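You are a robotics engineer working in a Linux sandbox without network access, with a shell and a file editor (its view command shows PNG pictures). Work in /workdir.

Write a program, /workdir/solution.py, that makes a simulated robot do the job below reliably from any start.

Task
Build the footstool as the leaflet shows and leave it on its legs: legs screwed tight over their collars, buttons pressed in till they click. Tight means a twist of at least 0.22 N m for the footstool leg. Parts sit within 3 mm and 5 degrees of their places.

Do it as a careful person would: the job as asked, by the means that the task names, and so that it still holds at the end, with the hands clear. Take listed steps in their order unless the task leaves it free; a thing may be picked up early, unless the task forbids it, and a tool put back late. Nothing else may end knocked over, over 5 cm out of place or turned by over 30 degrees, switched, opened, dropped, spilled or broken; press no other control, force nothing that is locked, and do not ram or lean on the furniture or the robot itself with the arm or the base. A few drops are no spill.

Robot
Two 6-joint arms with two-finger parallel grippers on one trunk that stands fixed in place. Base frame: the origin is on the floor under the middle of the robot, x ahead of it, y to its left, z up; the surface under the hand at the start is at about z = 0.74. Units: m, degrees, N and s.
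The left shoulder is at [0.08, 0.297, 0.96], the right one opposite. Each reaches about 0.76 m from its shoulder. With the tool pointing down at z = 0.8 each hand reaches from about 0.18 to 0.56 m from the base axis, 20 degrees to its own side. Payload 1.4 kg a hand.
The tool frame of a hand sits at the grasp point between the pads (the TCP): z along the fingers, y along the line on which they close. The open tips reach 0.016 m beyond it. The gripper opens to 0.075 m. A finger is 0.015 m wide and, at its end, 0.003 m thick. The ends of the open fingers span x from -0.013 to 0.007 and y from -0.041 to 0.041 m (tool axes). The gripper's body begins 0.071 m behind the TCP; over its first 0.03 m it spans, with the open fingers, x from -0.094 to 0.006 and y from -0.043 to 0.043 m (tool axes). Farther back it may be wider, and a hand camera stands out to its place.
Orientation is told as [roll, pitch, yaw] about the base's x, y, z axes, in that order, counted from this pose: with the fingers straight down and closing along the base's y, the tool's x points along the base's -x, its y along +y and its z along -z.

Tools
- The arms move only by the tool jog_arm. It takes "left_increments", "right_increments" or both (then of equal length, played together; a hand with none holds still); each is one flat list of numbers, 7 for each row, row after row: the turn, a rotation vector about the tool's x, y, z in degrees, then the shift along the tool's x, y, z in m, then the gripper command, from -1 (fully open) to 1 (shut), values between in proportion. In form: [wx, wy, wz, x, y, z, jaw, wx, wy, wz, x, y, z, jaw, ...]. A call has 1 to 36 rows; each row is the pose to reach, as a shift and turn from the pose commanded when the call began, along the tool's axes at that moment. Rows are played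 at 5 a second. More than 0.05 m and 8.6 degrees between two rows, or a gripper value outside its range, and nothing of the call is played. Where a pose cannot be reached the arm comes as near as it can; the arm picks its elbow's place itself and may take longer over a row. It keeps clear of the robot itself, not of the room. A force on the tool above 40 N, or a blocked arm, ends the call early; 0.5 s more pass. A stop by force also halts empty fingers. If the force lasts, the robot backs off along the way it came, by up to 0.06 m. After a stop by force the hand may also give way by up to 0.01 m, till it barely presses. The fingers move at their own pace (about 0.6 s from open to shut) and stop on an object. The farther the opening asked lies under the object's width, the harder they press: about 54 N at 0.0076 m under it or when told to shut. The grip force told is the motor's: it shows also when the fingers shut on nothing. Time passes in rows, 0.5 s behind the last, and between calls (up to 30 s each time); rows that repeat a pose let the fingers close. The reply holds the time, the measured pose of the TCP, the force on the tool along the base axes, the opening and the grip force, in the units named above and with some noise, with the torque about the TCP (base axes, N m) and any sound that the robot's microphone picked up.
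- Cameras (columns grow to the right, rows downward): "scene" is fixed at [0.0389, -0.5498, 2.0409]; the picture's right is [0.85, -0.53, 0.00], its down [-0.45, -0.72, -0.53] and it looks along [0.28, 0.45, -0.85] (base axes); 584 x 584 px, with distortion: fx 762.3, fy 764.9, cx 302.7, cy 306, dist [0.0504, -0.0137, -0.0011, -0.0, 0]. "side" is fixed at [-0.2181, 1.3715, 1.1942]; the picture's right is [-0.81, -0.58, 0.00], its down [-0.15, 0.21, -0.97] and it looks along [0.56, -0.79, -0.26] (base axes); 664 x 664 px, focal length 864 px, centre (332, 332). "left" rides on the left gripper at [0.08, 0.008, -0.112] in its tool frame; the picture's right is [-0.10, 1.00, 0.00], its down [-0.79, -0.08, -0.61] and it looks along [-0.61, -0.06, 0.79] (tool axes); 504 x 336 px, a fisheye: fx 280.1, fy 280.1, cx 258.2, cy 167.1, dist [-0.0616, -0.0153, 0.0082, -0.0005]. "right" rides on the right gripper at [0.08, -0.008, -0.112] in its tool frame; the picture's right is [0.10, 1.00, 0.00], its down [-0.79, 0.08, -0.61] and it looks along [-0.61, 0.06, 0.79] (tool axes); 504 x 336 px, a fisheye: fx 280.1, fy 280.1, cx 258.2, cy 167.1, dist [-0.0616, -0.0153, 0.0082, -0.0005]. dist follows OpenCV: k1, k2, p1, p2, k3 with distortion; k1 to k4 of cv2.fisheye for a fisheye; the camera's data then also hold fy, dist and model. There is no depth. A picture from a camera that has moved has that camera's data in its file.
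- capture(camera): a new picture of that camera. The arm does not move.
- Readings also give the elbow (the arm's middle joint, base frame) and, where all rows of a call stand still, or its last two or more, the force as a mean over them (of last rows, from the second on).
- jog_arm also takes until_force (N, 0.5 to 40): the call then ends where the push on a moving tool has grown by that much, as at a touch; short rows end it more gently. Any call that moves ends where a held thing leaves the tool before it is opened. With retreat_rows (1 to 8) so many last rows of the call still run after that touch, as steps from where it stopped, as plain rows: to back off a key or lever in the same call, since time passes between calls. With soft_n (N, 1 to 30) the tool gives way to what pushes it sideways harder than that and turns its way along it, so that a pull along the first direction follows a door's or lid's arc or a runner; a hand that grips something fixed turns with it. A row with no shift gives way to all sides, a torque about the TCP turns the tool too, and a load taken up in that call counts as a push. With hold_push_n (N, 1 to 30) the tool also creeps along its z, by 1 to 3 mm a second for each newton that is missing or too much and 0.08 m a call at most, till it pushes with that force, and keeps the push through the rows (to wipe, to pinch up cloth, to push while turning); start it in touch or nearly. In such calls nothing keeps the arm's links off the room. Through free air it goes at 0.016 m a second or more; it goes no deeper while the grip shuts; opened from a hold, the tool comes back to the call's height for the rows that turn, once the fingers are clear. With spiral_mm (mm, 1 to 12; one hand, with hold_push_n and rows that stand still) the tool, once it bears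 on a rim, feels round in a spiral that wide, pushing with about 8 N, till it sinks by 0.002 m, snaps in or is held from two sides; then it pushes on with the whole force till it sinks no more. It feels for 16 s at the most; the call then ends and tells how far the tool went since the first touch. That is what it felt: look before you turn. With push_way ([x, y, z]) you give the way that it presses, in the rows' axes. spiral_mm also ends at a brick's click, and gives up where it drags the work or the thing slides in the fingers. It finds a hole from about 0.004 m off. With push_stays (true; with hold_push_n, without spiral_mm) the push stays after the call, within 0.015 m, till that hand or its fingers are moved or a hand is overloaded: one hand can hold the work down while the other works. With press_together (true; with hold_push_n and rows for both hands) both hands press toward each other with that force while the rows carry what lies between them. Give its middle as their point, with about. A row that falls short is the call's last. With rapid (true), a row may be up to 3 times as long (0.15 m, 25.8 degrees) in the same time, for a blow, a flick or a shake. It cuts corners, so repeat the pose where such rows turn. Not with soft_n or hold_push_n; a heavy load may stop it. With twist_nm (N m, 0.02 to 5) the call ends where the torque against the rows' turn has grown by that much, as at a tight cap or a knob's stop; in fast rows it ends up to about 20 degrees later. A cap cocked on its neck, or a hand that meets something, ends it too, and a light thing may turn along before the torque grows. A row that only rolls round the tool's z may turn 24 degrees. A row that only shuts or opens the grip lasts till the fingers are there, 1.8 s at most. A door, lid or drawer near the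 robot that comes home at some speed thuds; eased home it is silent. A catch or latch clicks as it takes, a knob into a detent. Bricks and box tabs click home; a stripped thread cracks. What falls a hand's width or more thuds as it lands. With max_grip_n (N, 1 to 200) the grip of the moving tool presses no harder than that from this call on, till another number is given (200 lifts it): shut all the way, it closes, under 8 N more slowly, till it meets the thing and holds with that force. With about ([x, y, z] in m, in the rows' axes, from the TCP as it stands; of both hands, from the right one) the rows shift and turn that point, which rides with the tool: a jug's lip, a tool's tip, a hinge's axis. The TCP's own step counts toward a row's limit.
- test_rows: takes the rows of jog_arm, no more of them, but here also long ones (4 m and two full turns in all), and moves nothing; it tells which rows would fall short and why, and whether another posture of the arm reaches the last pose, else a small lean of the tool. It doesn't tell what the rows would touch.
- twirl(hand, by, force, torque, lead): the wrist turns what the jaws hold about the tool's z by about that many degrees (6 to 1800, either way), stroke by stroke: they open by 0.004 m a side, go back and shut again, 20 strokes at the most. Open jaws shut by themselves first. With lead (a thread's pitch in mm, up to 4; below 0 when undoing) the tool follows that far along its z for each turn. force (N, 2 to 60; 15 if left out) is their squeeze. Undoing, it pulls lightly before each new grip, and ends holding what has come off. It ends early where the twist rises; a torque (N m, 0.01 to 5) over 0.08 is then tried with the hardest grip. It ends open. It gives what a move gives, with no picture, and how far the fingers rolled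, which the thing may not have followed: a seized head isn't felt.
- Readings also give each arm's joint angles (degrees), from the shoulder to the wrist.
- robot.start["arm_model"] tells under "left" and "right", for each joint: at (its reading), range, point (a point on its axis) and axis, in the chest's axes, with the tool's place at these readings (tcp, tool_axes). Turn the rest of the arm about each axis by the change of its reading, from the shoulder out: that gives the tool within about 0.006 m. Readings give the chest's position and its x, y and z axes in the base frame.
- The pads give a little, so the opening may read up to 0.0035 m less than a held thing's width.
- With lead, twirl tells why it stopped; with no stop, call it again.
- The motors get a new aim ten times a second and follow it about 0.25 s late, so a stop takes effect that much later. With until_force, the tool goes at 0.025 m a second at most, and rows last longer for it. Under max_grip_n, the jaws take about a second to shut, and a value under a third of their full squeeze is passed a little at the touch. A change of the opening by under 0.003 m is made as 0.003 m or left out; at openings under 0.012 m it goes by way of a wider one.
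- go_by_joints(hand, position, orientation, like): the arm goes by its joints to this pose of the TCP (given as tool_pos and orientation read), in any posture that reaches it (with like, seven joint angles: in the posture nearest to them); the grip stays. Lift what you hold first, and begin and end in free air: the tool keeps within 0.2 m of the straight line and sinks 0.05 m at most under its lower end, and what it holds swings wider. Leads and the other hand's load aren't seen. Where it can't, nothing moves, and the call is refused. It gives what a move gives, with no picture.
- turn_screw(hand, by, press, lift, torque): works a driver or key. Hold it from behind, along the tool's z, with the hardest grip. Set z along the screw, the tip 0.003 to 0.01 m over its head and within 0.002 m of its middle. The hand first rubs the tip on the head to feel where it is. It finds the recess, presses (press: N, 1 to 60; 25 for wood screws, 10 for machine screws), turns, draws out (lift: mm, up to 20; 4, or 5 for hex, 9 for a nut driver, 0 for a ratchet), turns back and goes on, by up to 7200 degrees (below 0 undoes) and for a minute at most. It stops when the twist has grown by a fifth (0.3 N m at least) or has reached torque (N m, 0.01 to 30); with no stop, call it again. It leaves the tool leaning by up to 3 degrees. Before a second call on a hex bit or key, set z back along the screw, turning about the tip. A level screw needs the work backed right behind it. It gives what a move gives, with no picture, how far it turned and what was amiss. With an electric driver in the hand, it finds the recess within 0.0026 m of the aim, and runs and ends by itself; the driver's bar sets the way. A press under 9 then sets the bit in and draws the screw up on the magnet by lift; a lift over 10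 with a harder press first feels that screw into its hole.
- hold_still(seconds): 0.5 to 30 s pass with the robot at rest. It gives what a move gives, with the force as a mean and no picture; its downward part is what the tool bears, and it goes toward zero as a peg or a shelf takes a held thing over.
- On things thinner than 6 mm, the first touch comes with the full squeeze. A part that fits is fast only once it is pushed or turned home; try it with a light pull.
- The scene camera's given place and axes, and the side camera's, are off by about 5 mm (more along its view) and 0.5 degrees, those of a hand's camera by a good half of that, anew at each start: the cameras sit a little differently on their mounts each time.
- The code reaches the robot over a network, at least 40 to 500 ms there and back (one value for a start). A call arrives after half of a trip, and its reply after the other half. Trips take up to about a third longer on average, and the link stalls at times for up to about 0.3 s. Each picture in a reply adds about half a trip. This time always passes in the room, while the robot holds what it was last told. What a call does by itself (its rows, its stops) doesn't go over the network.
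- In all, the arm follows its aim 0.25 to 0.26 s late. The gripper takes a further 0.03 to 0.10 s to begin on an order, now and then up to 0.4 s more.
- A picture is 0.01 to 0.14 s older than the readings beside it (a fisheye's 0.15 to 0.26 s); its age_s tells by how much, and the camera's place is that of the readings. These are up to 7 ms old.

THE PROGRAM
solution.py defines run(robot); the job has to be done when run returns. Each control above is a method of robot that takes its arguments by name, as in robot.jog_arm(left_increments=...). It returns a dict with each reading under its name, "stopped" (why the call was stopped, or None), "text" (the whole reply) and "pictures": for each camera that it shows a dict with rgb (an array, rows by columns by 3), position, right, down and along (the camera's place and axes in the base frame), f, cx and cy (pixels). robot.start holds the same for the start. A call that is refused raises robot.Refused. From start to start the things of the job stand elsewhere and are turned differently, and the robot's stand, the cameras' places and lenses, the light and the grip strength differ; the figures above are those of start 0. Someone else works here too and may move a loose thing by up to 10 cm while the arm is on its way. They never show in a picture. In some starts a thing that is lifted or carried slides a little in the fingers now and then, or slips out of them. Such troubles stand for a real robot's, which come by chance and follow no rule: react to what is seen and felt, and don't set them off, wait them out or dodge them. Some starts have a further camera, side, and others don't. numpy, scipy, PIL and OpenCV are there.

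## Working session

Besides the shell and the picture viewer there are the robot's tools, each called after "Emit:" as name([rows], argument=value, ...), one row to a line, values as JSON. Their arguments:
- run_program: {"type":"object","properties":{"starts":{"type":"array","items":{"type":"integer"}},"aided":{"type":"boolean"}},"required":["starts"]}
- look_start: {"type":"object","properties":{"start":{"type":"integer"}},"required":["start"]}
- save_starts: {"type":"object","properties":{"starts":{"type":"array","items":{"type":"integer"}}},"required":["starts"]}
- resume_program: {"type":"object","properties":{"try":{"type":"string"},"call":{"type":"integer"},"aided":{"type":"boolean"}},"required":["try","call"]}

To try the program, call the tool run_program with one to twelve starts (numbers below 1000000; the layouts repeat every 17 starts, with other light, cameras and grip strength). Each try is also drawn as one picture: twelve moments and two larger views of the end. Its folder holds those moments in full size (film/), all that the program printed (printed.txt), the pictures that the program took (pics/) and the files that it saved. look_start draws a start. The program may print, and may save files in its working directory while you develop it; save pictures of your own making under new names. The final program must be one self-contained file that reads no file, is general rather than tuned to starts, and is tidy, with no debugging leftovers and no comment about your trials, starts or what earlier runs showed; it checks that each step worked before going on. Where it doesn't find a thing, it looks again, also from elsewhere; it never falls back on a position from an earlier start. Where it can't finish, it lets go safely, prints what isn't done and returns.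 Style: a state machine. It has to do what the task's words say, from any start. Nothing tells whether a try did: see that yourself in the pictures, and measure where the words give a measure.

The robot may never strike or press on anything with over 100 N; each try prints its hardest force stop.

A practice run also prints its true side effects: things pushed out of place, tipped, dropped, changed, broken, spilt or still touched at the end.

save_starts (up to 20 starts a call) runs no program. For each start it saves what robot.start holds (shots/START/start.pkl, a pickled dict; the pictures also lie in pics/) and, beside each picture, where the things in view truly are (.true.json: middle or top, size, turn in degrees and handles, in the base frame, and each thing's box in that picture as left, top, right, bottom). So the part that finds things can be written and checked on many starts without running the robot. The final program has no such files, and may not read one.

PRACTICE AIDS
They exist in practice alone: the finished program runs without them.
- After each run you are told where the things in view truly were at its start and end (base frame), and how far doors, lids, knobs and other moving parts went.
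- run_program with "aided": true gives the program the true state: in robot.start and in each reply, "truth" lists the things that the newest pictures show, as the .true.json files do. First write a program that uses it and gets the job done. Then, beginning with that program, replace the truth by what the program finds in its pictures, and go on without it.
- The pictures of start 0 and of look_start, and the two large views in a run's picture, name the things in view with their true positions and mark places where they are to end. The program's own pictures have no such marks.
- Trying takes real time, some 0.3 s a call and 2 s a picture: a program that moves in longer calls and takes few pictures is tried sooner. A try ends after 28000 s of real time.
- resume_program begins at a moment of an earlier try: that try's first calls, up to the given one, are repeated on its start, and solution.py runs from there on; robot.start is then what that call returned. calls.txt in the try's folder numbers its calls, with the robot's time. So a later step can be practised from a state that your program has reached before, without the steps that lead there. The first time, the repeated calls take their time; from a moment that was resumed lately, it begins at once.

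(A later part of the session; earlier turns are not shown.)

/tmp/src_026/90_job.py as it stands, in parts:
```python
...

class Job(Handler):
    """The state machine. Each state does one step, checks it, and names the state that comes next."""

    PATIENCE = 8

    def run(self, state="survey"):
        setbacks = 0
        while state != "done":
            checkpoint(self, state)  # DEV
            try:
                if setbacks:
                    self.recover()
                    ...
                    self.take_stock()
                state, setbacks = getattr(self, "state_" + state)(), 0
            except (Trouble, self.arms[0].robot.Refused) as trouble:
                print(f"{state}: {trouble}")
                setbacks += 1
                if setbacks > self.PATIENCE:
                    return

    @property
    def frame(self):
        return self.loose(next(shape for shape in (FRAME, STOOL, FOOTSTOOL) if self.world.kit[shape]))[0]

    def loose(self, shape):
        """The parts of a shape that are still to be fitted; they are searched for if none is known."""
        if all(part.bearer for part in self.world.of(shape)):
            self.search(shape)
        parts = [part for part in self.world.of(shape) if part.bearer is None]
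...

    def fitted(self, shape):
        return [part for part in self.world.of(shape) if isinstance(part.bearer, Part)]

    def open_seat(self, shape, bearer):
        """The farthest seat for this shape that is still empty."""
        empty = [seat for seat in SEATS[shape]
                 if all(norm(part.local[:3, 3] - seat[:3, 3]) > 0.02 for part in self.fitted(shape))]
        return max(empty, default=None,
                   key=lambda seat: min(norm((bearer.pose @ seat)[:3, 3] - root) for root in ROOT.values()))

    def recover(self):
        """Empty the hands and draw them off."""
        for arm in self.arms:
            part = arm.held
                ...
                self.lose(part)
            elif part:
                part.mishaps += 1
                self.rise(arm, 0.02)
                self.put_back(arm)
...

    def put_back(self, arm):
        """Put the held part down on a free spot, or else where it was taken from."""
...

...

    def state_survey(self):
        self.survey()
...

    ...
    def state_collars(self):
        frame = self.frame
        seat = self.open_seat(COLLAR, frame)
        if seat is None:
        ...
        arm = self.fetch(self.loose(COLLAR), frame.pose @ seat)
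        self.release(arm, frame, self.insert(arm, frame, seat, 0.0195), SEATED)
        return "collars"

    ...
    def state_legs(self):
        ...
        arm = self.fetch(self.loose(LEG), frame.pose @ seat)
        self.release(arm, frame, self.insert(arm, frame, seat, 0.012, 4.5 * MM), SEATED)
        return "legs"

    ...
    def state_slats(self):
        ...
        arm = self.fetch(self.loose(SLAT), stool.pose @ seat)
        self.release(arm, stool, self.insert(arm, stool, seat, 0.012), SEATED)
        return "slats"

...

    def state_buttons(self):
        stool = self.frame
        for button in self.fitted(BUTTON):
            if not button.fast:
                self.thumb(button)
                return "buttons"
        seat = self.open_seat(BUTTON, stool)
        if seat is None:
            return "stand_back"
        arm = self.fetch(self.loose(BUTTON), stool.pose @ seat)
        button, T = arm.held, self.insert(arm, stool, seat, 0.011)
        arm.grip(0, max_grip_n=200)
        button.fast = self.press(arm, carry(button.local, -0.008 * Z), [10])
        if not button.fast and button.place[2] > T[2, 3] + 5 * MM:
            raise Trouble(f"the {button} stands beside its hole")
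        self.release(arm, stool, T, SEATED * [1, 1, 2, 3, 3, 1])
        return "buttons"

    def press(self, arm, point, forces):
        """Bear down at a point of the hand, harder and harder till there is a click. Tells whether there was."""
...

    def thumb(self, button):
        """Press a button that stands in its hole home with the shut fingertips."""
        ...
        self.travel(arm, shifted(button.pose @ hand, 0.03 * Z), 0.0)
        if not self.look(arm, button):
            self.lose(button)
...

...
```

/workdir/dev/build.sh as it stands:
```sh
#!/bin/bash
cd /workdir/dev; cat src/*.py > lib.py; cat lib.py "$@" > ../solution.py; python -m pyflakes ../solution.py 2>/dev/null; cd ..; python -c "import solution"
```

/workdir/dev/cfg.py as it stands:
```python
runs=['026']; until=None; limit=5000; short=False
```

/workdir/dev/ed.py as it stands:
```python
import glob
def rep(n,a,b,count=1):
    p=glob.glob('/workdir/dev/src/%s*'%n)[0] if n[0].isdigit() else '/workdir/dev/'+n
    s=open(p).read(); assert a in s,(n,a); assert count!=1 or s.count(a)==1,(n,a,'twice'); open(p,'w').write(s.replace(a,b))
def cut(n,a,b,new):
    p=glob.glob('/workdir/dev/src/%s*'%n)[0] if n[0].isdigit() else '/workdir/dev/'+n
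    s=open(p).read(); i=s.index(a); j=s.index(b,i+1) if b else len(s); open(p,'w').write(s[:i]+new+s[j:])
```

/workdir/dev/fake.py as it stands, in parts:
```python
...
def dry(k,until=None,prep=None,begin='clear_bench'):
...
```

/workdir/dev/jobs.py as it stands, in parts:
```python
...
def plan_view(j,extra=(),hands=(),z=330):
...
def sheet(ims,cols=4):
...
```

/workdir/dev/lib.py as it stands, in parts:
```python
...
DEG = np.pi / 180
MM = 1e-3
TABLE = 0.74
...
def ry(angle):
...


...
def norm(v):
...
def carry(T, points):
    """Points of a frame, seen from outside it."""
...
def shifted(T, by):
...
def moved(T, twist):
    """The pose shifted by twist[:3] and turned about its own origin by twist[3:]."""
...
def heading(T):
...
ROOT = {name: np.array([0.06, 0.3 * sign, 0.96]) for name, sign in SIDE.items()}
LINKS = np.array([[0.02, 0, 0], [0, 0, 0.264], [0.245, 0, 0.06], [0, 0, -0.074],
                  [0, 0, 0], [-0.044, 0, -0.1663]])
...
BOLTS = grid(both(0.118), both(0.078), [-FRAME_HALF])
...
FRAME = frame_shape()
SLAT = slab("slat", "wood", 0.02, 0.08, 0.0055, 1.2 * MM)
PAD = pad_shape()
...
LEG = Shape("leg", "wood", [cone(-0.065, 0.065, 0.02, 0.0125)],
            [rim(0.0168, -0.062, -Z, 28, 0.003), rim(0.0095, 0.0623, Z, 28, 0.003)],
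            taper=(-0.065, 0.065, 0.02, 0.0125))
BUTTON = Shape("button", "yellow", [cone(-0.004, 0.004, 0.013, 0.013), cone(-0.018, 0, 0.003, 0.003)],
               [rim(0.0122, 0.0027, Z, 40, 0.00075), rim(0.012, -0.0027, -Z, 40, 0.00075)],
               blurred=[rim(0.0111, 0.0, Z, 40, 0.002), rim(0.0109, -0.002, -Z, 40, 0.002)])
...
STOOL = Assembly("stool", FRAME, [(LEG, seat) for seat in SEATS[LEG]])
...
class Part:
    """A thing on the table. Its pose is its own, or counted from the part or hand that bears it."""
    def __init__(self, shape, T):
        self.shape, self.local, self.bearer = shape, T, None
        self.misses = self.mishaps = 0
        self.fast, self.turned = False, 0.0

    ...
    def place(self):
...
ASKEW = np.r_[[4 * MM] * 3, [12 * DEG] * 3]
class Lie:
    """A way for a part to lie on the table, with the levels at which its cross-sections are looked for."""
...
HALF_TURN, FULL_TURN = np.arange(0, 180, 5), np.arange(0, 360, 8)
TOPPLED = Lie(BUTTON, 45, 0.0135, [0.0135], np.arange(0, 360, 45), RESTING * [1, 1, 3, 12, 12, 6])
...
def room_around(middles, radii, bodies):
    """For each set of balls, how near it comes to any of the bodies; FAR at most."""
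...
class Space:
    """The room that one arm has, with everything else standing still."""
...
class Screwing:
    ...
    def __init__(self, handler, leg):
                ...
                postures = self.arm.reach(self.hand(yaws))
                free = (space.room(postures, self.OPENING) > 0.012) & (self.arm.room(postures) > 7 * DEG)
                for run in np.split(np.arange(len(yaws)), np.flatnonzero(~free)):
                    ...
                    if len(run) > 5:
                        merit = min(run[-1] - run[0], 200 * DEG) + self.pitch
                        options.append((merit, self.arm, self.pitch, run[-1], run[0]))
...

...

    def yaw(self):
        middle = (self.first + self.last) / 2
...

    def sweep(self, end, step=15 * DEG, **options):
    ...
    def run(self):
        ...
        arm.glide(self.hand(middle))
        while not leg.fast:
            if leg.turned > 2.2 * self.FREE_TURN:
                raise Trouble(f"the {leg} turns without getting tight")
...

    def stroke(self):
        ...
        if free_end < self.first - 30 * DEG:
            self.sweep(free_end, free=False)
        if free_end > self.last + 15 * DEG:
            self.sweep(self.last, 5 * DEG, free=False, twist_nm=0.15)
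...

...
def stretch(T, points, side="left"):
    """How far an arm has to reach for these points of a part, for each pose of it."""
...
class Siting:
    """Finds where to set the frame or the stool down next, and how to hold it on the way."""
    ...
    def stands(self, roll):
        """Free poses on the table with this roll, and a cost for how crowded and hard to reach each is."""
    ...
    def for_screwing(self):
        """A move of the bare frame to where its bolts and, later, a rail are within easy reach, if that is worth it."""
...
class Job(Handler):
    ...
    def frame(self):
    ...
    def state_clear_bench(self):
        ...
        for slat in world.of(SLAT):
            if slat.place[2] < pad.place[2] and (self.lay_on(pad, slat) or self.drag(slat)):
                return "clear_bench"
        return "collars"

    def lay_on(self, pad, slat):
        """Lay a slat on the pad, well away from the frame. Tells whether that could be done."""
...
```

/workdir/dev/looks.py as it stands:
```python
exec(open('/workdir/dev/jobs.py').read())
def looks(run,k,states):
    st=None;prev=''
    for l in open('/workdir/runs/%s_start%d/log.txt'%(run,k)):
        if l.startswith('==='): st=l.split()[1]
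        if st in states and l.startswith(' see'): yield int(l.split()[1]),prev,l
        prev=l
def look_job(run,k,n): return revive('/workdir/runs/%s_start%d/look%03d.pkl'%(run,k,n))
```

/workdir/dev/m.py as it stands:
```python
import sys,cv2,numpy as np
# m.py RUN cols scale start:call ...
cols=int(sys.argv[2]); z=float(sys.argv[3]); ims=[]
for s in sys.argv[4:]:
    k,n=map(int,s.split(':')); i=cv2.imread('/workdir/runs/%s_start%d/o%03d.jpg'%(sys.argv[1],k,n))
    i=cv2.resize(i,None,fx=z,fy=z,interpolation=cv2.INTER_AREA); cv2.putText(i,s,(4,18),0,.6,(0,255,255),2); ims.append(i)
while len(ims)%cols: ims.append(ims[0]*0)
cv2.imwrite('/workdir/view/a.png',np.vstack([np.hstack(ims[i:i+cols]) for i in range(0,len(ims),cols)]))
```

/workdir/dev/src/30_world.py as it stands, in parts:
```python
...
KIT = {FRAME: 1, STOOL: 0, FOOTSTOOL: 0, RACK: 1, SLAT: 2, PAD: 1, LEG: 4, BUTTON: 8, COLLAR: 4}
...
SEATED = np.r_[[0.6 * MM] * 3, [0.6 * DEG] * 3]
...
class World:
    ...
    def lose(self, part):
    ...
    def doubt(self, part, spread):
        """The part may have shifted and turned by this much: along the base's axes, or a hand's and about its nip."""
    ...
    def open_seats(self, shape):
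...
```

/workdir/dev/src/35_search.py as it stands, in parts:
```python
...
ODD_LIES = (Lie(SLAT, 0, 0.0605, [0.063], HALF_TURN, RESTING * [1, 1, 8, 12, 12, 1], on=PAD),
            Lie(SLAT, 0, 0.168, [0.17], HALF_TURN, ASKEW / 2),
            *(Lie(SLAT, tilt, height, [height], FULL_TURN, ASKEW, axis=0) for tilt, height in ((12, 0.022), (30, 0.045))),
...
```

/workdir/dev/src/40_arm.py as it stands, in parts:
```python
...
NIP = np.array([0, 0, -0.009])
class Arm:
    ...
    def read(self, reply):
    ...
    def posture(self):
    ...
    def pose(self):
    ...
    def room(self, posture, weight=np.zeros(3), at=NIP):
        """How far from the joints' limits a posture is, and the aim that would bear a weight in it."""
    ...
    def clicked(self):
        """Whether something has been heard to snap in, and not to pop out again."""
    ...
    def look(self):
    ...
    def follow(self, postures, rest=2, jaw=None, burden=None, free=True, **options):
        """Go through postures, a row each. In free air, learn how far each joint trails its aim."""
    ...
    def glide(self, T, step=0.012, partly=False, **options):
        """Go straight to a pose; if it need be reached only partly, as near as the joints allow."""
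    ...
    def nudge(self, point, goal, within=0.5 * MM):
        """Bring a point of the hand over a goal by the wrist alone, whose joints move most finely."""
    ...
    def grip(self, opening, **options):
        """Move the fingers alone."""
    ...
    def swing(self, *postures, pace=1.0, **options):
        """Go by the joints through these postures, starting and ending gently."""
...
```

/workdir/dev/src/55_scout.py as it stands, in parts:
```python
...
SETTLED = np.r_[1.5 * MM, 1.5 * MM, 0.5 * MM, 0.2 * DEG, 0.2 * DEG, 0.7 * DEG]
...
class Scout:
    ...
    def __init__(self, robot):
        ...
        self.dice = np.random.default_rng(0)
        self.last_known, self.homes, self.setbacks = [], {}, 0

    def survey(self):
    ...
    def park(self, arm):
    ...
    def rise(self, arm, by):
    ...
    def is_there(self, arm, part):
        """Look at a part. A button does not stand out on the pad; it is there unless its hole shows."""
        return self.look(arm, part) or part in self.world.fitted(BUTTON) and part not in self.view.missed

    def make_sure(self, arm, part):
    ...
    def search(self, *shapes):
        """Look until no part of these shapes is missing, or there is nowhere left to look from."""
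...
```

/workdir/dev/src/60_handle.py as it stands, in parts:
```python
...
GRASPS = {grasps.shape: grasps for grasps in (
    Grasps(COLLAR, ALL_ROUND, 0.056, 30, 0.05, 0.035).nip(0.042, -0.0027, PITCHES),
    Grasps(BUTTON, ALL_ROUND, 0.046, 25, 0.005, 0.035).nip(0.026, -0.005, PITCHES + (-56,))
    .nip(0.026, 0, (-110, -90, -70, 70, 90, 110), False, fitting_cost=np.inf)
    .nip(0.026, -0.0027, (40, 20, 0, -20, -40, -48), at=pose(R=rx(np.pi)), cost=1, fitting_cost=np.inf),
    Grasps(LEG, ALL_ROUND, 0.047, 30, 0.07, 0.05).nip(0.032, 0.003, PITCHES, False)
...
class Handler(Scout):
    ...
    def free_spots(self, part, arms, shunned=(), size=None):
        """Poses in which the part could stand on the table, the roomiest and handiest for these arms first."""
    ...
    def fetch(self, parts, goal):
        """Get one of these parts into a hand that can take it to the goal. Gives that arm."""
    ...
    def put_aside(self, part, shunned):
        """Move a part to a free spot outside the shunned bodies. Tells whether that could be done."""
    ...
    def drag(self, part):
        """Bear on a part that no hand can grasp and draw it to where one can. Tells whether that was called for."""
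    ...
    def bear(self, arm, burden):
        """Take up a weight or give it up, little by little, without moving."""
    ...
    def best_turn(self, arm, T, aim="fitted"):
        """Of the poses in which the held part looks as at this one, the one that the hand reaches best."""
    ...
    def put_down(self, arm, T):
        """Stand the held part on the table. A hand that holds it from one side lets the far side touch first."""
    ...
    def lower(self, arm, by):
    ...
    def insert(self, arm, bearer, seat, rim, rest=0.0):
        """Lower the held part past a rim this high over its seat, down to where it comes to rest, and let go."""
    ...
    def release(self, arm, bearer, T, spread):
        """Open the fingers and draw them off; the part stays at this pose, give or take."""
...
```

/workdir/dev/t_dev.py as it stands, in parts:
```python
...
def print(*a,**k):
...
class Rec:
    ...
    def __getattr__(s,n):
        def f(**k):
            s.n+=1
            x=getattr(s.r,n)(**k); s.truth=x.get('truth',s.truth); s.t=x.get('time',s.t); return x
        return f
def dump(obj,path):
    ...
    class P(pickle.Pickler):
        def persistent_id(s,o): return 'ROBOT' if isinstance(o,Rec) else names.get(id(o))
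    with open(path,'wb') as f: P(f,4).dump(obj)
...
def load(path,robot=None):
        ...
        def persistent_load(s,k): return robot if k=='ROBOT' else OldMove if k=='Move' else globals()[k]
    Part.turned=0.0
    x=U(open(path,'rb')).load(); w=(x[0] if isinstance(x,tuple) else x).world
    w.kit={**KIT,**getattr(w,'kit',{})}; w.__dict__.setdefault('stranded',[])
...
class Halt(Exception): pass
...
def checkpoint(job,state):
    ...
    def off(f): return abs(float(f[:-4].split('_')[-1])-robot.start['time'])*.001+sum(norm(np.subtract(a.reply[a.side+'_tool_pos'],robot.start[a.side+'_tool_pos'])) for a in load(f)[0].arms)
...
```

```bash
cd /workdir/dev; python - <<'E'
from ed import *
cut('90','''    PATIENCE = 8''','''    @property''','''    PATIENCE, STEPS = 8, 150

    def run(self, state="survey"):
        for _ in range(self.STEPS):
            if state == "done" or self.setbacks > self.PATIENCE:
                break
            checkpoint(self, state)  # DEV
            try:
                if self.setbacks:
                    self.recover()
                if state != "survey":
                    self.take_stock()
                state, self.setbacks = getattr(self, "state_" + state)(), 0
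            except self.troubles as trouble:
                print(f"{state}: {trouble}")
                isinstance(trouble, Trouble) or print(traceback.format_exc())  # DEV
                self.setbacks += 1
        self.stand_back()
        self.report(state)

    def stand_back(self):
        """Put down whatever is still held and take the hands clear."""
        for self.setbacks in (1, self.PATIENCE):
            with suppress(*self.troubles):
                self.recover()
        for arm in self.arms * 2:
            with suppress(*self.troubles):
                self.park(arm)

    def report(self, state):
        silent = sum(not button.fast for button in self.world.fitted(BUTTON))
        if state != "done":
            print("Not done:", ", ".join(LEAFLET[name] for name in STATES[STATES.index(state):] if name in LEAFLET))
        elif silent:
            print(f"Not done: {silent} of the buttons did not click.")
        else:
            print("The footstool is built.")

''')
rep('90','''class Job(Handler):''','''STATES = ("survey", "clear_bench", "collars", "draw_near", "legs", "turn_over", "slats", "pad", "buttons")
LEAFLET = {"collars": "putting the collars on", "legs": "screwing the legs on", "turn_over": "standing the stool up",
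           "slats": "laying the slats in", "pad": "fitting the pad", "buttons": "pressing the buttons in"}


class Job(Handler):''')
cut('90','''    def fitted(self, shape):''','''    def state_survey''','''    def next_seat(self, shape, bearer):
        """The farthest seat for this shape that is still empty."""
        return max(self.world.open_seats(shape), default=None,
                   key=lambda seat: min(norm((bearer.pose @ seat)[:3, 3] - root) for root in ROOT.values()))

    def recover(self):
        """Empty the hands and draw them off."""
        for arm in self.arms:
            part = arm.held
            if part:
                part.mishaps += 1
                arm.grip(0)
            if part and arm.opening < 0.012:
                arm.held, arm.burden = None, np.zeros(3)
                self.lose(part)
            elif part and self.setbacks > self.gripped_at + 2:
                self.let_go_here(arm)
            elif part:
                self.put_back(arm)
            if Space(self.world, arm).room(arm.posture[None], arm.opening)[0] < 0.015:
                arm.follow([arm.posture], burden=np.zeros(3), free=False, rest=0)
                arm.grip(max(arm.jaw, arm.opening + 0.01))
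                self.rise(arm, 0.05)

    def put_back(self, arm):
        """Put the held part down on a free spot, or else where it was taken from."""
        part = arm.held
        self.rise(arm, 0.02)
        lies = {BUTTON: [*TOPPLED.poses, *UPTURNED.poses], LEG: [*FALLEN.poses[::4]]}.get(part.shape, [])
        spots = [*islice(self.free_spots(part, [arm], size=part.shape.radius), 12 * (part.shape.radius < 0.1))]
        stops = spots * (part.shape is not BUTTON) + [shifted(T, [*spot[:2, 3], TABLE]) for spot in spots for T in lies]
        self.put_down(arm, next((T for T in stops if self.can_put(arm, T)), self.homes[part.shape]))

    def can_put(self, arm, T):
        try:
            self.best_turn(arm, T, "put")
        except Trouble:
            return False
        return True

    def let_go_here(self, arm):
        """Lower the held part till it rests on whatever is below it, and open the fingers little by little."""
        part, height = arm.held, np.inf
        with suppress(Trouble):
            while arm.pose[2, 3] < height - 4 * MM:
                height = arm.pose[2, 3]
                self.lower(arm, 0.012)
            self.bear(arm, np.zeros(3))
        arm.held, arm.burden = None, np.zeros(3)
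        self.lose(part)
        for opening in np.linspace(arm.opening, GRASPS[part.shape].opening, 4)[1:]:
            arm.grip(opening)
        arm.glide(arm.pose @ pose(0.05 * Z), 0.006, free=False, partly=True)

    def take_stock(self):
        """Find again whatever has not been where it was expected."""
        for part in [part for part in self.world.parts if part.misses > 1 and (part.bearer is None or part.shape is BUTTON)]:
            self.lose(part)
        if self.last_known:
            self.search(*KIT)

''')
rep('90','self.open_seat(','self.next_seat(',0)
rep('90','self.fitted(','self.world.fitted(',0)
rep('90','self.release(arm, frame, self.insert(arm, frame, seat, 0.0195), SEATED)','self.insert(arm, frame, seat, 0.0195)')
rep('90','self.release(arm, frame, self.insert(arm, frame, seat, 0.012, 4.5 * MM), SEATED)','self.insert(arm, frame, seat, 0.012, 4.5 * MM)')
rep('90','self.release(arm, stool, self.insert(arm, stool, seat, 0.012), SEATED)','self.insert(arm, stool, seat, 0.012)')
cut('90','''    def state_buttons''','''    def thumb''','''    def state_buttons(self):
        stool = self.frame
        for button in self.world.fitted(BUTTON):
            if not button.fast and button.presses < 3:
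                self.thumb(button)
                return "buttons"
        seat = self.next_seat(BUTTON, stool)
        if seat is None:
            return "done"
        arm = self.fetch(self.loose(BUTTON), stool.pose @ seat)
        button = arm.held
        self.insert(arm, stool, seat, 0.011)
        button.fast = arm.clicked()
        return "buttons"

''')
cut('90','''        if not self.look(arm, button):''',None,'''        self.world.doubt(button.bearer, SETTLED)
        self.make_sure(arm, button)
        arm.glide(shifted(button.pose @ hand, 5 * MM * Z))
        arm.nudge(NIP, button.place, MM)
        arm.heard = []
        self.lower(arm, 7 * MM)
        self.press(arm, NIP - 0.007 * Z, (10, 16, 22, 27))
        button.fast, button.presses = arm.clicked(), button.presses + 1
        self.rise(arm, 0.03)


def run(robot):
    Job(robot).run()
''')
rep('05','self.misses = self.mishaps = 0','self.misses = self.mishaps = self.presses = 0')
rep('55','''        self.last_known, self.homes, self.setbacks = [], {}, 0
''','''        self.last_known, self.homes = [], {}
        self.troubles, self.setbacks = (Trouble, ValueError, robot.Refused), 0
''')
rep('90','''            elif part and self.setbacks > self.gripped_at + 2:
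                self.let_go_here(arm)
            elif part:
                self.put_back(arm)
''','''            elif part:
                self.get_rid_of(arm)
''')
rep('90','''    def put_back(self, arm):''','''    def get_rid_of(self, arm):
        part = arm.held
        for _ in range(2):
            with suppress(*self.troubles):
                if arm.held and arm.opening > 0.012:
                    self.put_back(arm)
            part.mishaps += 1
        if arm.held:
            self.let_go_here(arm)

    def put_back(self, arm):''')
E
sed -n 55,125p src/90_job.py; cat jobs.py | head -30
```

```text
    def loose(self, shape):
        """The parts of a shape that are still to be fitted; they are searched for if none is known."""
        if all(part.bearer for part in self.world.of(shape)):
            self.search(shape)
        parts = [part for part in self.world.of(shape) if part.bearer is None]
        if not parts:
            raise Trouble(f"no further {shape.name} is to be seen")
        return parts

    def next_seat(self, shape, bearer):
        """The farthest seat for this shape that is still empty."""
        return max(self.world.open_seats(shape), default=None,
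                   key=lambda seat: min(norm((bearer.pose @ seat)[:3, 3] - root) for root in ROOT.values()))

    def recover(self):
        """Empty the hands and draw them off."""
        for arm in self.arms:
            part = arm.held
            if part:
                part.mishaps += 1
                arm.grip(0)
            if part and arm.opening < 0.012:
                arm.held, arm.burden = None, np.zeros(3)
                self.lose(part)
            elif part:
                self.get_rid_of(arm)
            if Space(self.world, arm).room(arm.posture[None], arm.opening)[0] < 0.015:
                arm.follow([arm.posture], burden=np.zeros(3), free=False, rest=0)
                arm.grip(max(arm.jaw, arm.opening + 0.01))
                self.rise(arm, 0.05)

    def get_rid_of(self, arm):
        part = arm.held
        for _ in range(2):
            with suppress(*self.troubles):
                if arm.held and arm.opening > 0.012:
                    self.put_back(arm)
            part.mishaps += 1
        if arm.held:
            self.let_go_here(arm)

    def put_back(self, arm):
        """Put the held part down on a free spot, or else where it was taken from."""
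        part = arm.held
        self.rise(arm, 0.02)
        lies = {BUTTON: [*TOPPLED.poses, *UPTURNED.poses], LEG: [*FALLEN.poses[::4]]}.get(part.shape, [])
        spots = [*islice(self.free_spots(part, [arm], size=part.shape.radius), 12 * (part.shape.radius < 0.1))]
        stops = spots * (part.shape is not BUTTON) + [shifted(T, [*spot[:2, 3], TABLE]) for spot in spots for T in lies]
        self.put_down(arm, next((T for T in stops if self.can_put(arm, T)), self.homes[part.shape]))

    def can_put(self, arm, T):
        try:
            self.best_turn(arm, T, "put")
        except Trouble:
            return False
        return True

    def let_go_here(self, arm):
        """Lower the held part till it rests on whatever is below it, and open the fingers little by little."""
        part, height = arm.held, np.inf
        with suppress(Trouble):
            while arm.pose[2, 3] < height - 4 * MM:
                height = arm.pose[2, 3]
                self.lower(arm, 0.012)
            self.bear(arm, np.zeros(3))
        arm.held, arm.burden = None, np.zeros(3)
        self.lose(part)
        for opening in np.linspace(arm.opening, GRASPS[part.shape].opening, 4)[1:]:
            arm.grip(opening)
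        arm.glide(arm.pose @ pose(0.05 * Z), 0.006, free=False, partly=True)

# post-survey jobs of all 17 layouts
import sys,os; sys.path.insert(0,'/workdir/dev')
os.chdir('/tmp')
exec(open('/workdir/dev/lib.py').read()); exec(open('/workdir/dev/t_dev.py').read()); print=builtins.print
def job_of(k,legs=False):
    j=load('/workdir/dev/jobs/%d.pkl'%k); w=j.world
    w.fixtures[1:]=[obstacle(prism(s.corners,TABLE,TABLE+.3,Z+.3*X)) for s,_ in w.fixtures[1:]]
    if legs:
        for sh in (COLLAR,LEG):
            for p,s in zip(w.of(sh),SEATS[sh]): w.put(p,j.frame,j.frame.pose@s,SEATED); p.fast=True
        w.unite(j.frame,STOOL)
    return j
def plan_view(j,extra=(),hands=(),z=330):
    im=np.full((int(.85*z),int(1.45*z),3),255,np.uint8)
    def px(P): return np.int32(np.c_[(.9-P[:,1])*z,(.88-P[:,0])*z])
    def body(sh,T,c,t=1):
        for s in sh.solids: cv2.polylines(im,[cv2.convexHull(px(carry(T,s.corners)))],True,c,t)
    cv2.polylines(im,[cv2.convexHull(px(j.world.table.corners))],True,(200,150,100))
    for sh,T in j.world.bodies()+j.world.fixtures: body(sh,T,(0,0,0) if sh not in (FRAME,LEG,COLLAR) else (170,170,170))
    for sh,T,c in extra: body(sh,T,c)
    for T,c in hands: cv2.arrowedLine(im,*map(tuple,px(carry(T,[.166*Z,0*Z]))),c,2,tipLength=.2); cv2.circle(im,tuple(px(carry(T,[[-.08,0,.112]]))[0]),3,c,-1)
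    for r in ROOT.values(): cv2.circle(im,tuple(px(r[None])[0]),6,(0,0,0))
    return im
def sheet(ims,cols=4):
    ims=list(ims)
    while len(ims)%cols: ims.append(ims[0]*0)
    cv2.imwrite('/workdir/view/a.png',np.vstack([np.hstack(ims[i:i+cols]) for i in range(0,len(ims),cols)]))
```

```bash
cd /workdir/dev; python - <<'E'
from ed import *
cut('90','''    def recover(self):''','''    def can_put''','''    def recover(self):
        """Empty the hands and draw them off."""
        for arm in self.arms:
            for way in (self.put_back, self.put_back, self.let_go_here):
                try:
                    if self.still_holds(arm):
                        arm.held.mishaps += 1
                        way(arm)
                except self.troubles as trouble:
                    print(f"recover: {trouble}")
            if Space(self.world, arm).room(arm.posture[None], arm.opening)[0] < 0.015:
                arm.follow([arm.posture], burden=np.zeros(3), free=False, rest=0)
                arm.grip(max(arm.jaw, arm.opening + 0.01))
                self.rise(arm, 0.05)

    def still_holds(self, arm):
        if arm.held:
            arm.grip(0)
        if arm.held and arm.opening < 0.012:
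            part, arm.held, arm.burden = arm.held, None, np.zeros(3)
            self.lose(part)
        return bool(arm.held)

    def put_back(self, arm):
        """Put the held part down on a free spot, or else about where it was taken from."""
        part, home = arm.held, self.homes[arm.held.shape]
        with suppress(Trouble):
            self.rise(arm, 0.02)
        if part.shape.radius < 0.1:
            spots = list(islice(self.free_spots(part, [arm], size=part.shape.radius), 12))
            lies = {BUTTON: [*TOPPLED.poses, *UPTURNED.poses], LEG: FALLEN.poses[::4]}.get(part.shape, [])
            stops = spots * (part.shape is not BUTTON) + [shifted(T, [*spot[:2, 3], TABLE]) for spot in spots for T in lies]
        else:
            stops = [moved(home, self.dice.normal(0, by, 6) * [1, 1, 0, 0, 0, 8]) for by in np.linspace(0, 0.04, 40)]
            skins = np.array([carry(T, part.shape.skin) for T in stops])
            stops = np.array(stops)[room_around(skins, np.zeros(1), Space(self.world, arm).bodies) > 4 * MM]
        self.put_down(arm, next((T for T in stops if self.can_put(arm, T)), home))

''')
rep('35','''            Lie(SLAT, 0, 0.168''','''            Lie(PAD, 0, 0.192, [0.205], HALF_TURN, ASKEW * [1, 1, 1, 0.3, 0.3, 0.3], on=STOOL),
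            Lie(SLAT, 0, 0.168''')
rep('t_dev.py','''    Part.turned=0.0
''','''    Part.turned=0.0; Part.presses=0
''')
rep('t_dev.py','''    return x
class Halt''','''    j=x[0] if isinstance(x,tuple) else x
    for k,v in dict(homes={},setbacks=0).items(): j.__dict__.setdefault(k,v)
    j.troubles=(Trouble,ValueError,robot.Refused if robot else FloatingPointError)
    return x
class Halt''')
rep('t_dev.py',"""return 'ROBOT' if isinstance(o,Rec) else names""","""return 'ROBOT' if isinstance(o,Rec) or getattr(o,'__name__','')=='Refused' else names""")
E
bash build.sh t_dev.py; ls ../runs/026_start2/state_* | sort -t_ -k3 -n | tr '\n' ' ' | sed 's/..\/runs\/026_start2\///g'; grep -n "^===\|^shift\|^fetch" ../runs/026_start2/log.txt | sed -n 8,40p | cut -c1-140
```

```text
state_1_1.1.pkl state_39_78.8.pkl state_58_107.2.pkl state_80_142.4.pkl state_98_177.0.pkl state_99_178.2.pkl state_121_208.4.pkl state_153_257.8.pkl state_165_281.0.pkl state_209_348.1.pkl state_264_448.7.pkl state_265_449.8.pkl state_266_451.4.pkl state_290_483.6.pkl state_312_515.8.pkl state_369_607.5.pkl state_376_616.3.pkl state_383_623.9.pkl state_390_631.0.pkl state_397_638.1.pkl state_404_645.2.pkl state_411_652.2.pkl 70:=== clear_bench call 98 t 177 cpu 11
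71:=== collars call 99 t 178 cpu 11
72:fetch collar at [0.563, 0.115, 0.744] left cost 0.9 pitch 28 False
91:=== collars call 121 t 208 cpu 12
92:fetch collar at [0.549, 0.011, 0.744] left cost 1.2 pitch 28 False
121:=== collars call 153 t 258 cpu 13
122:fetch collar at [0.636, -0.109, 0.744] right cost 2.8 pitch 40 [0.32 0.17 0.74]
134:=== collars call 165 t 281 cpu 14
139:fetch collar at [0.478, -0.203, 0.745] right cost 2.2 pitch 28 [0.32 0.17 0.74]
151:fetch collar at [0.32, 0.165, 0.744] left cost 0.2 pitch 0 False
170:=== collars call 209 t 348 cpu 16
174:fetch collar at [0.705, -0.243, 0.744] right cost 3.0 pitch 52 [0.32 0.17 0.74]
186:fetch collar at [0.319, 0.164, 0.744] left cost 0.1 pitch 0 False
208:=== collars call 264 t 449 cpu 19
209:=== draw_near call 265 t 450 cpu 19
210:=== legs call 266 t 451 cpu 19
211:fetch leg at [0.674, 0.389, 0.805] left cost 3.4 pitch 40 False
231:=== legs call 290 t 484 cpu 20
240:=== legs call 312 t 516 cpu 21
258:=== legs call 369 t 608 cpu 22
263:=== legs call 376 t 616 cpu 22
268:=== legs call 383 t 624 cpu 22
273:=== legs call 390 t 631 cpu 23
278:=== legs call 397 t 638 cpu 23
283:=== legs call 404 t 645 cpu 23
288:=== legs call 411 t 652 cpu 24
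```

```bash
cd /workdir/dev; cat > tmp.py <<'E'
exec(open('/workdir/dev/looks.py').read())
ims=[]
for j in (load('/workdir/runs/026_start2/state_265_449.8.pkl')[0],):
    s=Siting(j,j.frame)
    print('bolts out',stretch(j.frame.pose,BOLTS),stretch(j.frame.pose,BOLTS,'right'),'start',{a.side:c.min() for a,c in s.start.items()})
    P,c=s.stands(np.pi); print(len(P))
    m=s.for_screwing(); print(m and m.cost)
    for m in s.moves: print('%.1f'%m.cost,stretch(m.stop,BOLTS),m.stop[:2,3],heading(m.stop)/DEG)
    ims.append(plan_view(j,[(FRAME,m.stop,(0,0,255)) for m in s.moves],z=600))
sheet(ims,1)
import glob
for k in (3,5,6,8,9,10,11,12,13,15,16):
    L=open('/workdir/runs/026_start%d/log.txt'%k).read().split('\n'); out=[]
    for l in L:
        if l.startswith('shift frame'): out.append('DRAWN')
        if l.startswith('screw '): w=l.split(); out.append('| %s p%.0f %.0f..%.0f'%(w[1][0],float(w[2]),float(w[3]),float(w[4])))
        if l.startswith('frame moved'): v=[float(x) for x in l[13:-1].split()]; out.append('mv %.0f/%.0f'%(np.hypot(v[0],v[1]),v[5]))
    print(k,' '.join(out))
E
timeout 500 python tmp.py
```

```text
bolts out [0.54 0.39 0.53 0.38] [0.91 0.83 0.74 0.63] start {'right': np.float64(inf), 'left': np.float64(0.08598633391550592)}
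141
None
3.4 [0.34 0.5  0.4  0.54] [0.49 0.28] 75.0
3.5 [0.33 0.49 0.41 0.55] [0.49 0.26] 67.5
3.5 [0.37 0.52 0.38 0.52] [0.49 0.26] 82.5
4.1 [0.37 0.53 0.41 0.56] [0.51 0.31] 82.5
4.2 [0.38 0.54 0.4  0.55] [0.51 0.33] 90.0
3 | r p-10 125..-55 mv 1/-0 | l p-10 90..-120 mv 3/-1 | r p0 160..-60 mv 3/0 | l p10 105..-130 mv 2/-0
5 DRAWN | l p-10 70..-140 mv 2/-0 | l p-10 100..-110 mv 1/-0 | l p10 120..-115 | l p10 115..-115 | l p10 115..-115 | l p10 115..-115 | l p10 115..-115 | l p10 115..-115 | l p10 115..-115 | l p10 115..-115 | l p10 115..-115
6 DRAWN | l p-18 45..-100 mv 0/0 | r p0 140..-80 mv 4/-0 | l p10 85..-145 mv 5/-0
8 DRAWN | l p-10 70..-140 | l p-26 45..-110 mv 29/0 | l p0 105..-110 mv 9/-2 | l p10 70..-160 mv 13/-2 | l p10 120..-120 mv 1/-1
9 | l p-10 85..-125 mv 1/-1 | l p0 115..-100 mv 6/-0 | l p10 85..-150 mv 10/-0 | l p10 130..-105 mv 3/-1
10 DRAWN | l p-10 80..-130 mv 2/1 | l p-10 110..-100 mv 3/0 | l p10 85..-150 mv 11/-2 | l p10 130..-105 mv 4/-0
11 DRAWN | l p-10 55..-105 mv 1/0 | l p-10 95..-85 mv 1/0 | l p10 85..-145 mv 3/-0 | l p10 130..-105 mv 3/0
12 DRAWN | l p-10 70..-140 mv 1/-0 | l p0 105..-110 mv 1/-1
13 DRAWN | l p-10 80..-125 mv 5/0 | r p0 155..-65 mv 3/-1 | l p10 105..-130 mv 5/-1 | l p10 60..-180 mv 6/-0
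15 DRAWN | r p-10 145..-60 mv 1/-1 | l p-10 75..-90 mv 1/-0 | l p10 120..-115 mv 3/-1 | l p10 75..-160 mv 6/-0
16 DRAWN | l p-10 115..-85 mv 0/-0 | l p-10 90..-120 mv 1/-1 | l p10 140..-90 mv 3/-1 | l p10 95..-135 mv 3/-0
```

View /workdir/view/a.png

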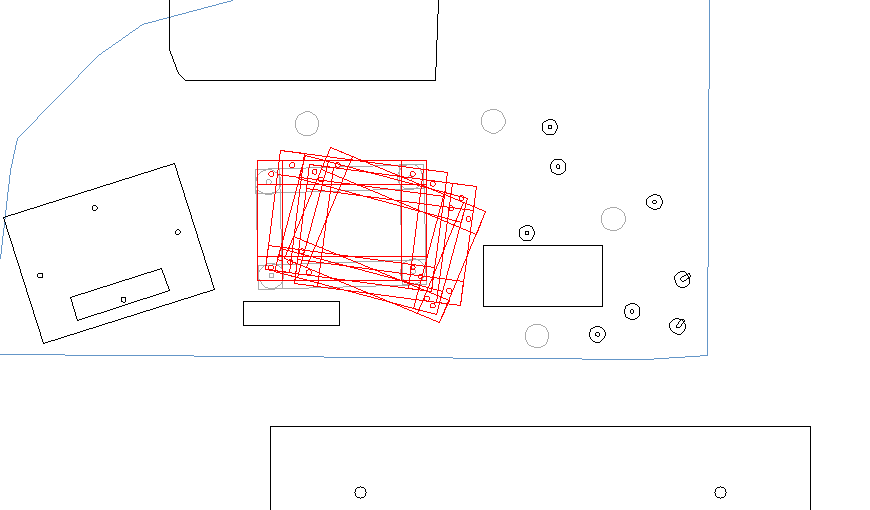

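```bash
cd /workdir/dev; grep -h "^screw" /tmp/dry*.txt | wc -l; for k in $(seq 0 16); do echo $k $(grep "^screw\|shift frame" /tmp/dry$k.txt | awk '/^shift/{printf "DRAWN "} /^screw/{printf "%s%.0f(%.0f) ",substr($2,1,1),$3,$4-$5}'); done
```

```text
68
0 l-26(140) l-18(155) l0(220) l10(230)
1 l-42(145) l-34(145) l0(220) l0(220)
2 DRAWN l-10(170) l-10(180) l10(230) l10(230)
3 r-10(175) l-10(205) r0(220) l10(235)
4 DRAWN l-10(210) l-10(210) l10(235) l10(235)
5 DRAWN l-10(210) l-10(210) l10(230) l10(230)
6 DRAWN l-18(150) r0(220) l10(230) r10(230)
7 l-34(135) l-26(135) l0(220) l0(220)
8 DRAWN l-10(205) l0(215) l10(230) l10(240)
9 l-10(210) l0(220) l10(235) l10(235)
10 DRAWN l-10(210) l-10(210) l10(235) l10(235)
11 DRAWN l-18(160) l-10(180) l10(230) l10(235)
12 DRAWN l-10(210) l0(215) l10(235) l10(235)
13 DRAWN l-10(210) r0(220) l10(235) l10(235)
14 DRAWN l-10(195) l-10(195) l10(235) l10(235)
15 DRAWN r-10(195) l-10(165) l10(235) l10(235)
16 DRAWN l-10(200) l-10(200) l10(230) l10(230)
```

```bash
cd /workdir/dev; python m.py 026 3 0.5 2:293 2:308 2:346 2:353 2:358 2:366; cat > tmp.py <<'E'
exec(open('/workdir/dev/looks.py').read())
for n in (293,300,308,326,334,346,353,358,366):
    j=load('/workdir/runs/026_start2/look%03d.pkl'%n); a=j.view.arm
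    print(n,'q',a.q/DEG,'aim-q',(a.aim-a.q)/DEG,'sag',a.sag/DEG,j.frame.place,'%.0f'%(heading(j.frame.pose)/DEG))
E
python tmp.py
```

```text
293 q [ 16.05  29.18   1.12 -77.58  -1.47  -2.38] aim-q [-0.01 -2.06  2.04 -0.88 -0.8  -0.27] sag [-0.36 -0.96  1.24  0.   -0.09  0.25] [0.5  0.33 0.75] -88
300 q [ 27.13  59.71 -47.47 -23.66 -48.68 -71.3 ] aim-q [-0.35 -0.24  2.99 -1.19 -1.13 -0.25] sag [-0.63 -0.53  2.16 -0.53  0.36  0.4 ] [0.5  0.33 0.75] -88
308 q [ 27.57  65.34 -58.47 -18.79 -49.3  -72.1 ] aim-q [-0.27 -3.26  7.8  -3.36 -1.2   0.22] sag [-0.7  -0.86  1.41 -0.62 -0.18  0.62] [0.5  0.34 0.75] -91
326 q [ 29.69  58.1  -39.79 -37.71 -54.7  -62.9 ] aim-q [-0.3  -0.11  2.86 -0.79 -1.03 -0.35] sag [-0.56 -0.5   1.76  0.45  0.69  0.99] [0.5  0.36 0.75] -96
334 q [ 29.82  61.02 -45.69 -34.1  -55.18 -64.29] aim-q [-0.31 -0.74  3.86 -1.98 -1.15  0.21] sag [-0.78 -0.72  1.61 -0.27  0.33  1.17] [0.5  0.37 0.75] -99
346 q [ 29.8   65.58 -53.8  -30.68 -55.22 -64.19] aim-q [-0.32 -1.83  6.06 -2.52 -0.9   0.15] sag [-0.72 -0.02  1.18  0.15  0.46  1.01] [0.5  0.38 0.75] -104
353 q [ 29.71  71.12 -63.1  -26.01 -55.61 -64.5 ] aim-q [-0.05 -4.71  8.54 -3.19 -1.05  0.24] sag [-0.72 -1.56  2.56  0.06  0.19  1.03] [0.5  0.39 0.75] -107
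358 q [ 29.7   75.04 -73.57 -20.89 -55.47 -63.29] aim-q [ 0.1  -5.77 12.01 -5.38 -0.8  -0.1 ] sag [-0.6  -2.41  3.   -0.51  0.44  1.66] [0.5  0.4  0.75] -108
366 q [ 33.11  76.12 -71.1  -18.11 -57.09 -68.99] aim-q [ 0.02 -5.38  9.39 -3.95 -1.07 -0.24] sag [-0.63 -0.23  1.2   0.09 -0.17  0.99] [0.49 0.4  0.75] -100
```

View /workdir/view/a.png

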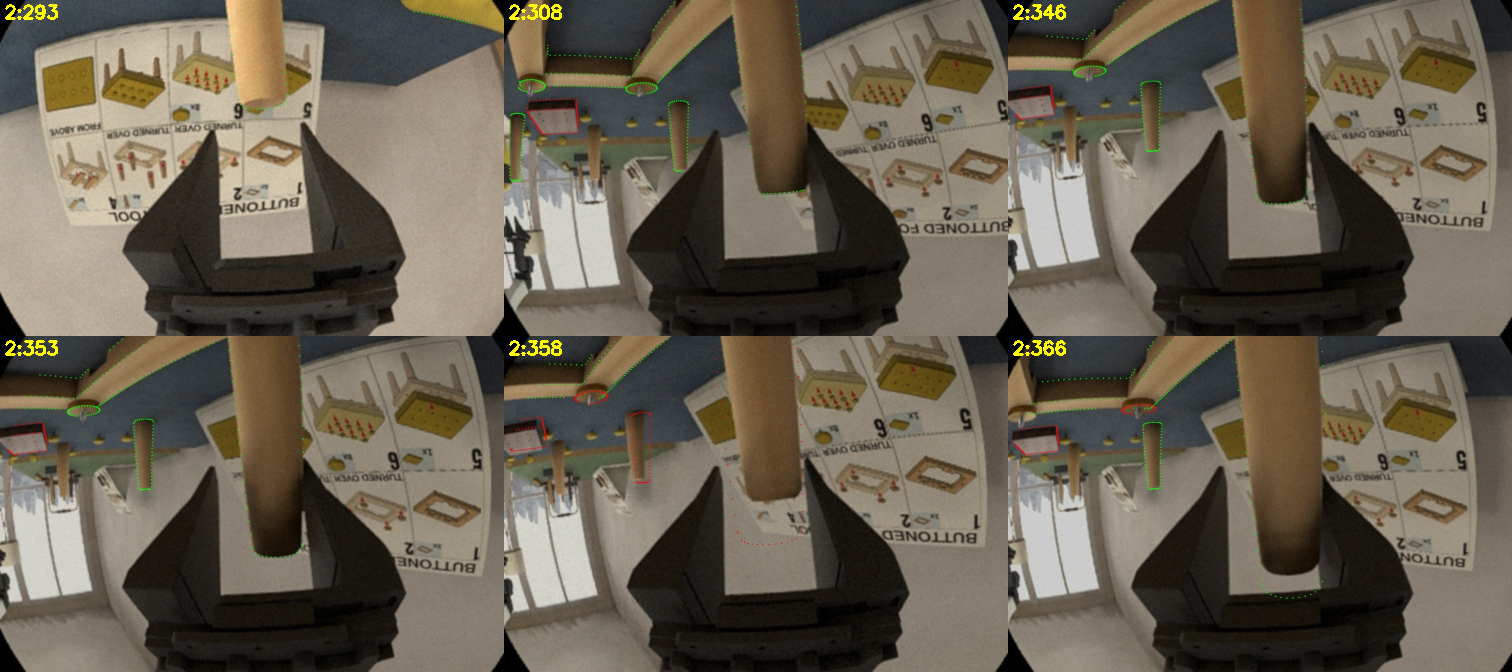

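```bash
cd /workdir/dev; python - <<'E'
from ed import *
rep('90','''            if slat.place[2] < pad.place[2] and (self.lay_on(pad, slat) or self.drag(slat)):
''','''            near = norm(slat.place - frame.place) < 0.24
            if slat.place[2] < pad.place[2] and (self.lay_on(pad, slat) or self.drag(slat) or near and self.put_aside(slat, bench)):
''')
rep('65','(self.arm.room(postures) > 7 * DEG)','(self.arm.room(postures) > 7 * DEG) & (postures[:, 2] > -40 * DEG)')
rep('65','min(run[-1] - run[0], 200 * DEG) + self.pitch','min(run[-1] - run[0], 200 * DEG) - 15 * self.swing()')
rep('65','''    def yaw(self):''','''    def swing(self):
        """The radius of the circle on which the wrist goes round the leg; a wide one drags the frame."""
        return abs((ry(self.pitch) @ (LINKS[5] + NIP))[0])

    def yaw(self):''')
rep('65','''            self.sweep(free_end, free=False)
''','''            self.sweep(free_end, np.interp(self.swing(), [0.04, 0.1], [15, 7]) * DEG, free=False)
''')
rep('65','''        while not leg.fast:
''','''        start = leg.place
        while not leg.fast and norm(leg.place - start) < 0.012:
''')
E
bash build.sh t_dev.py; cat > tmp.py <<'E'
exec(open('/workdir/dev/fake.py').read().split("if __name__")[0])
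ims=[]
for k in (0,1,7):
    j,_=dry(k,'draw_near')
    s=Siting(j,j.frame)
    m=s.for_screwing(); builtins.print(k,'bolts out',stretch(j.frame.pose,BOLTS),m and m.cost)
    for m in s.moves[:3]: builtins.print('%.1f'%m.cost,stretch(m.stop,BOLTS),m.stop[:2,3],heading(m.stop)/DEG)
    ims.append(plan_view(j,[(FRAME,m.stop,(0,0,255)) for m in s.moves[:1]],z=400))
sheet(ims,3)
E
timeout 500 python tmp.py
```

```text
0 bolts out [0.5  0.36 0.48 0.32] None
1.3 [0.3  0.45 0.3  0.45] [0.42 0.31] 90.0
1.5 [0.31 0.46 0.3  0.45] [0.42 0.33] 97.5
2.0 [0.3  0.45 0.35 0.49] [0.44 0.33] 82.5
1 bolts out [0.51 0.36 0.52 0.37] None
1.4 [0.31 0.46 0.3  0.45] [0.42 0.23] 82.5
1.4 [0.31 0.45 0.31 0.45] [0.39 0.16] 67.5
1.4 [0.31 0.45 0.29 0.44] [0.39 0.19] 75.0
7 bolts out [0.5  0.34 0.51 0.36] None
1.4 [0.31 0.46 0.3  0.45] [0.42 0.23] 82.5
1.5 [0.31 0.45 0.29 0.44] [0.39 0.19] 75.0
1.6 [0.31 0.46 0.31 0.46] [0.42 0.21] 75.0
```

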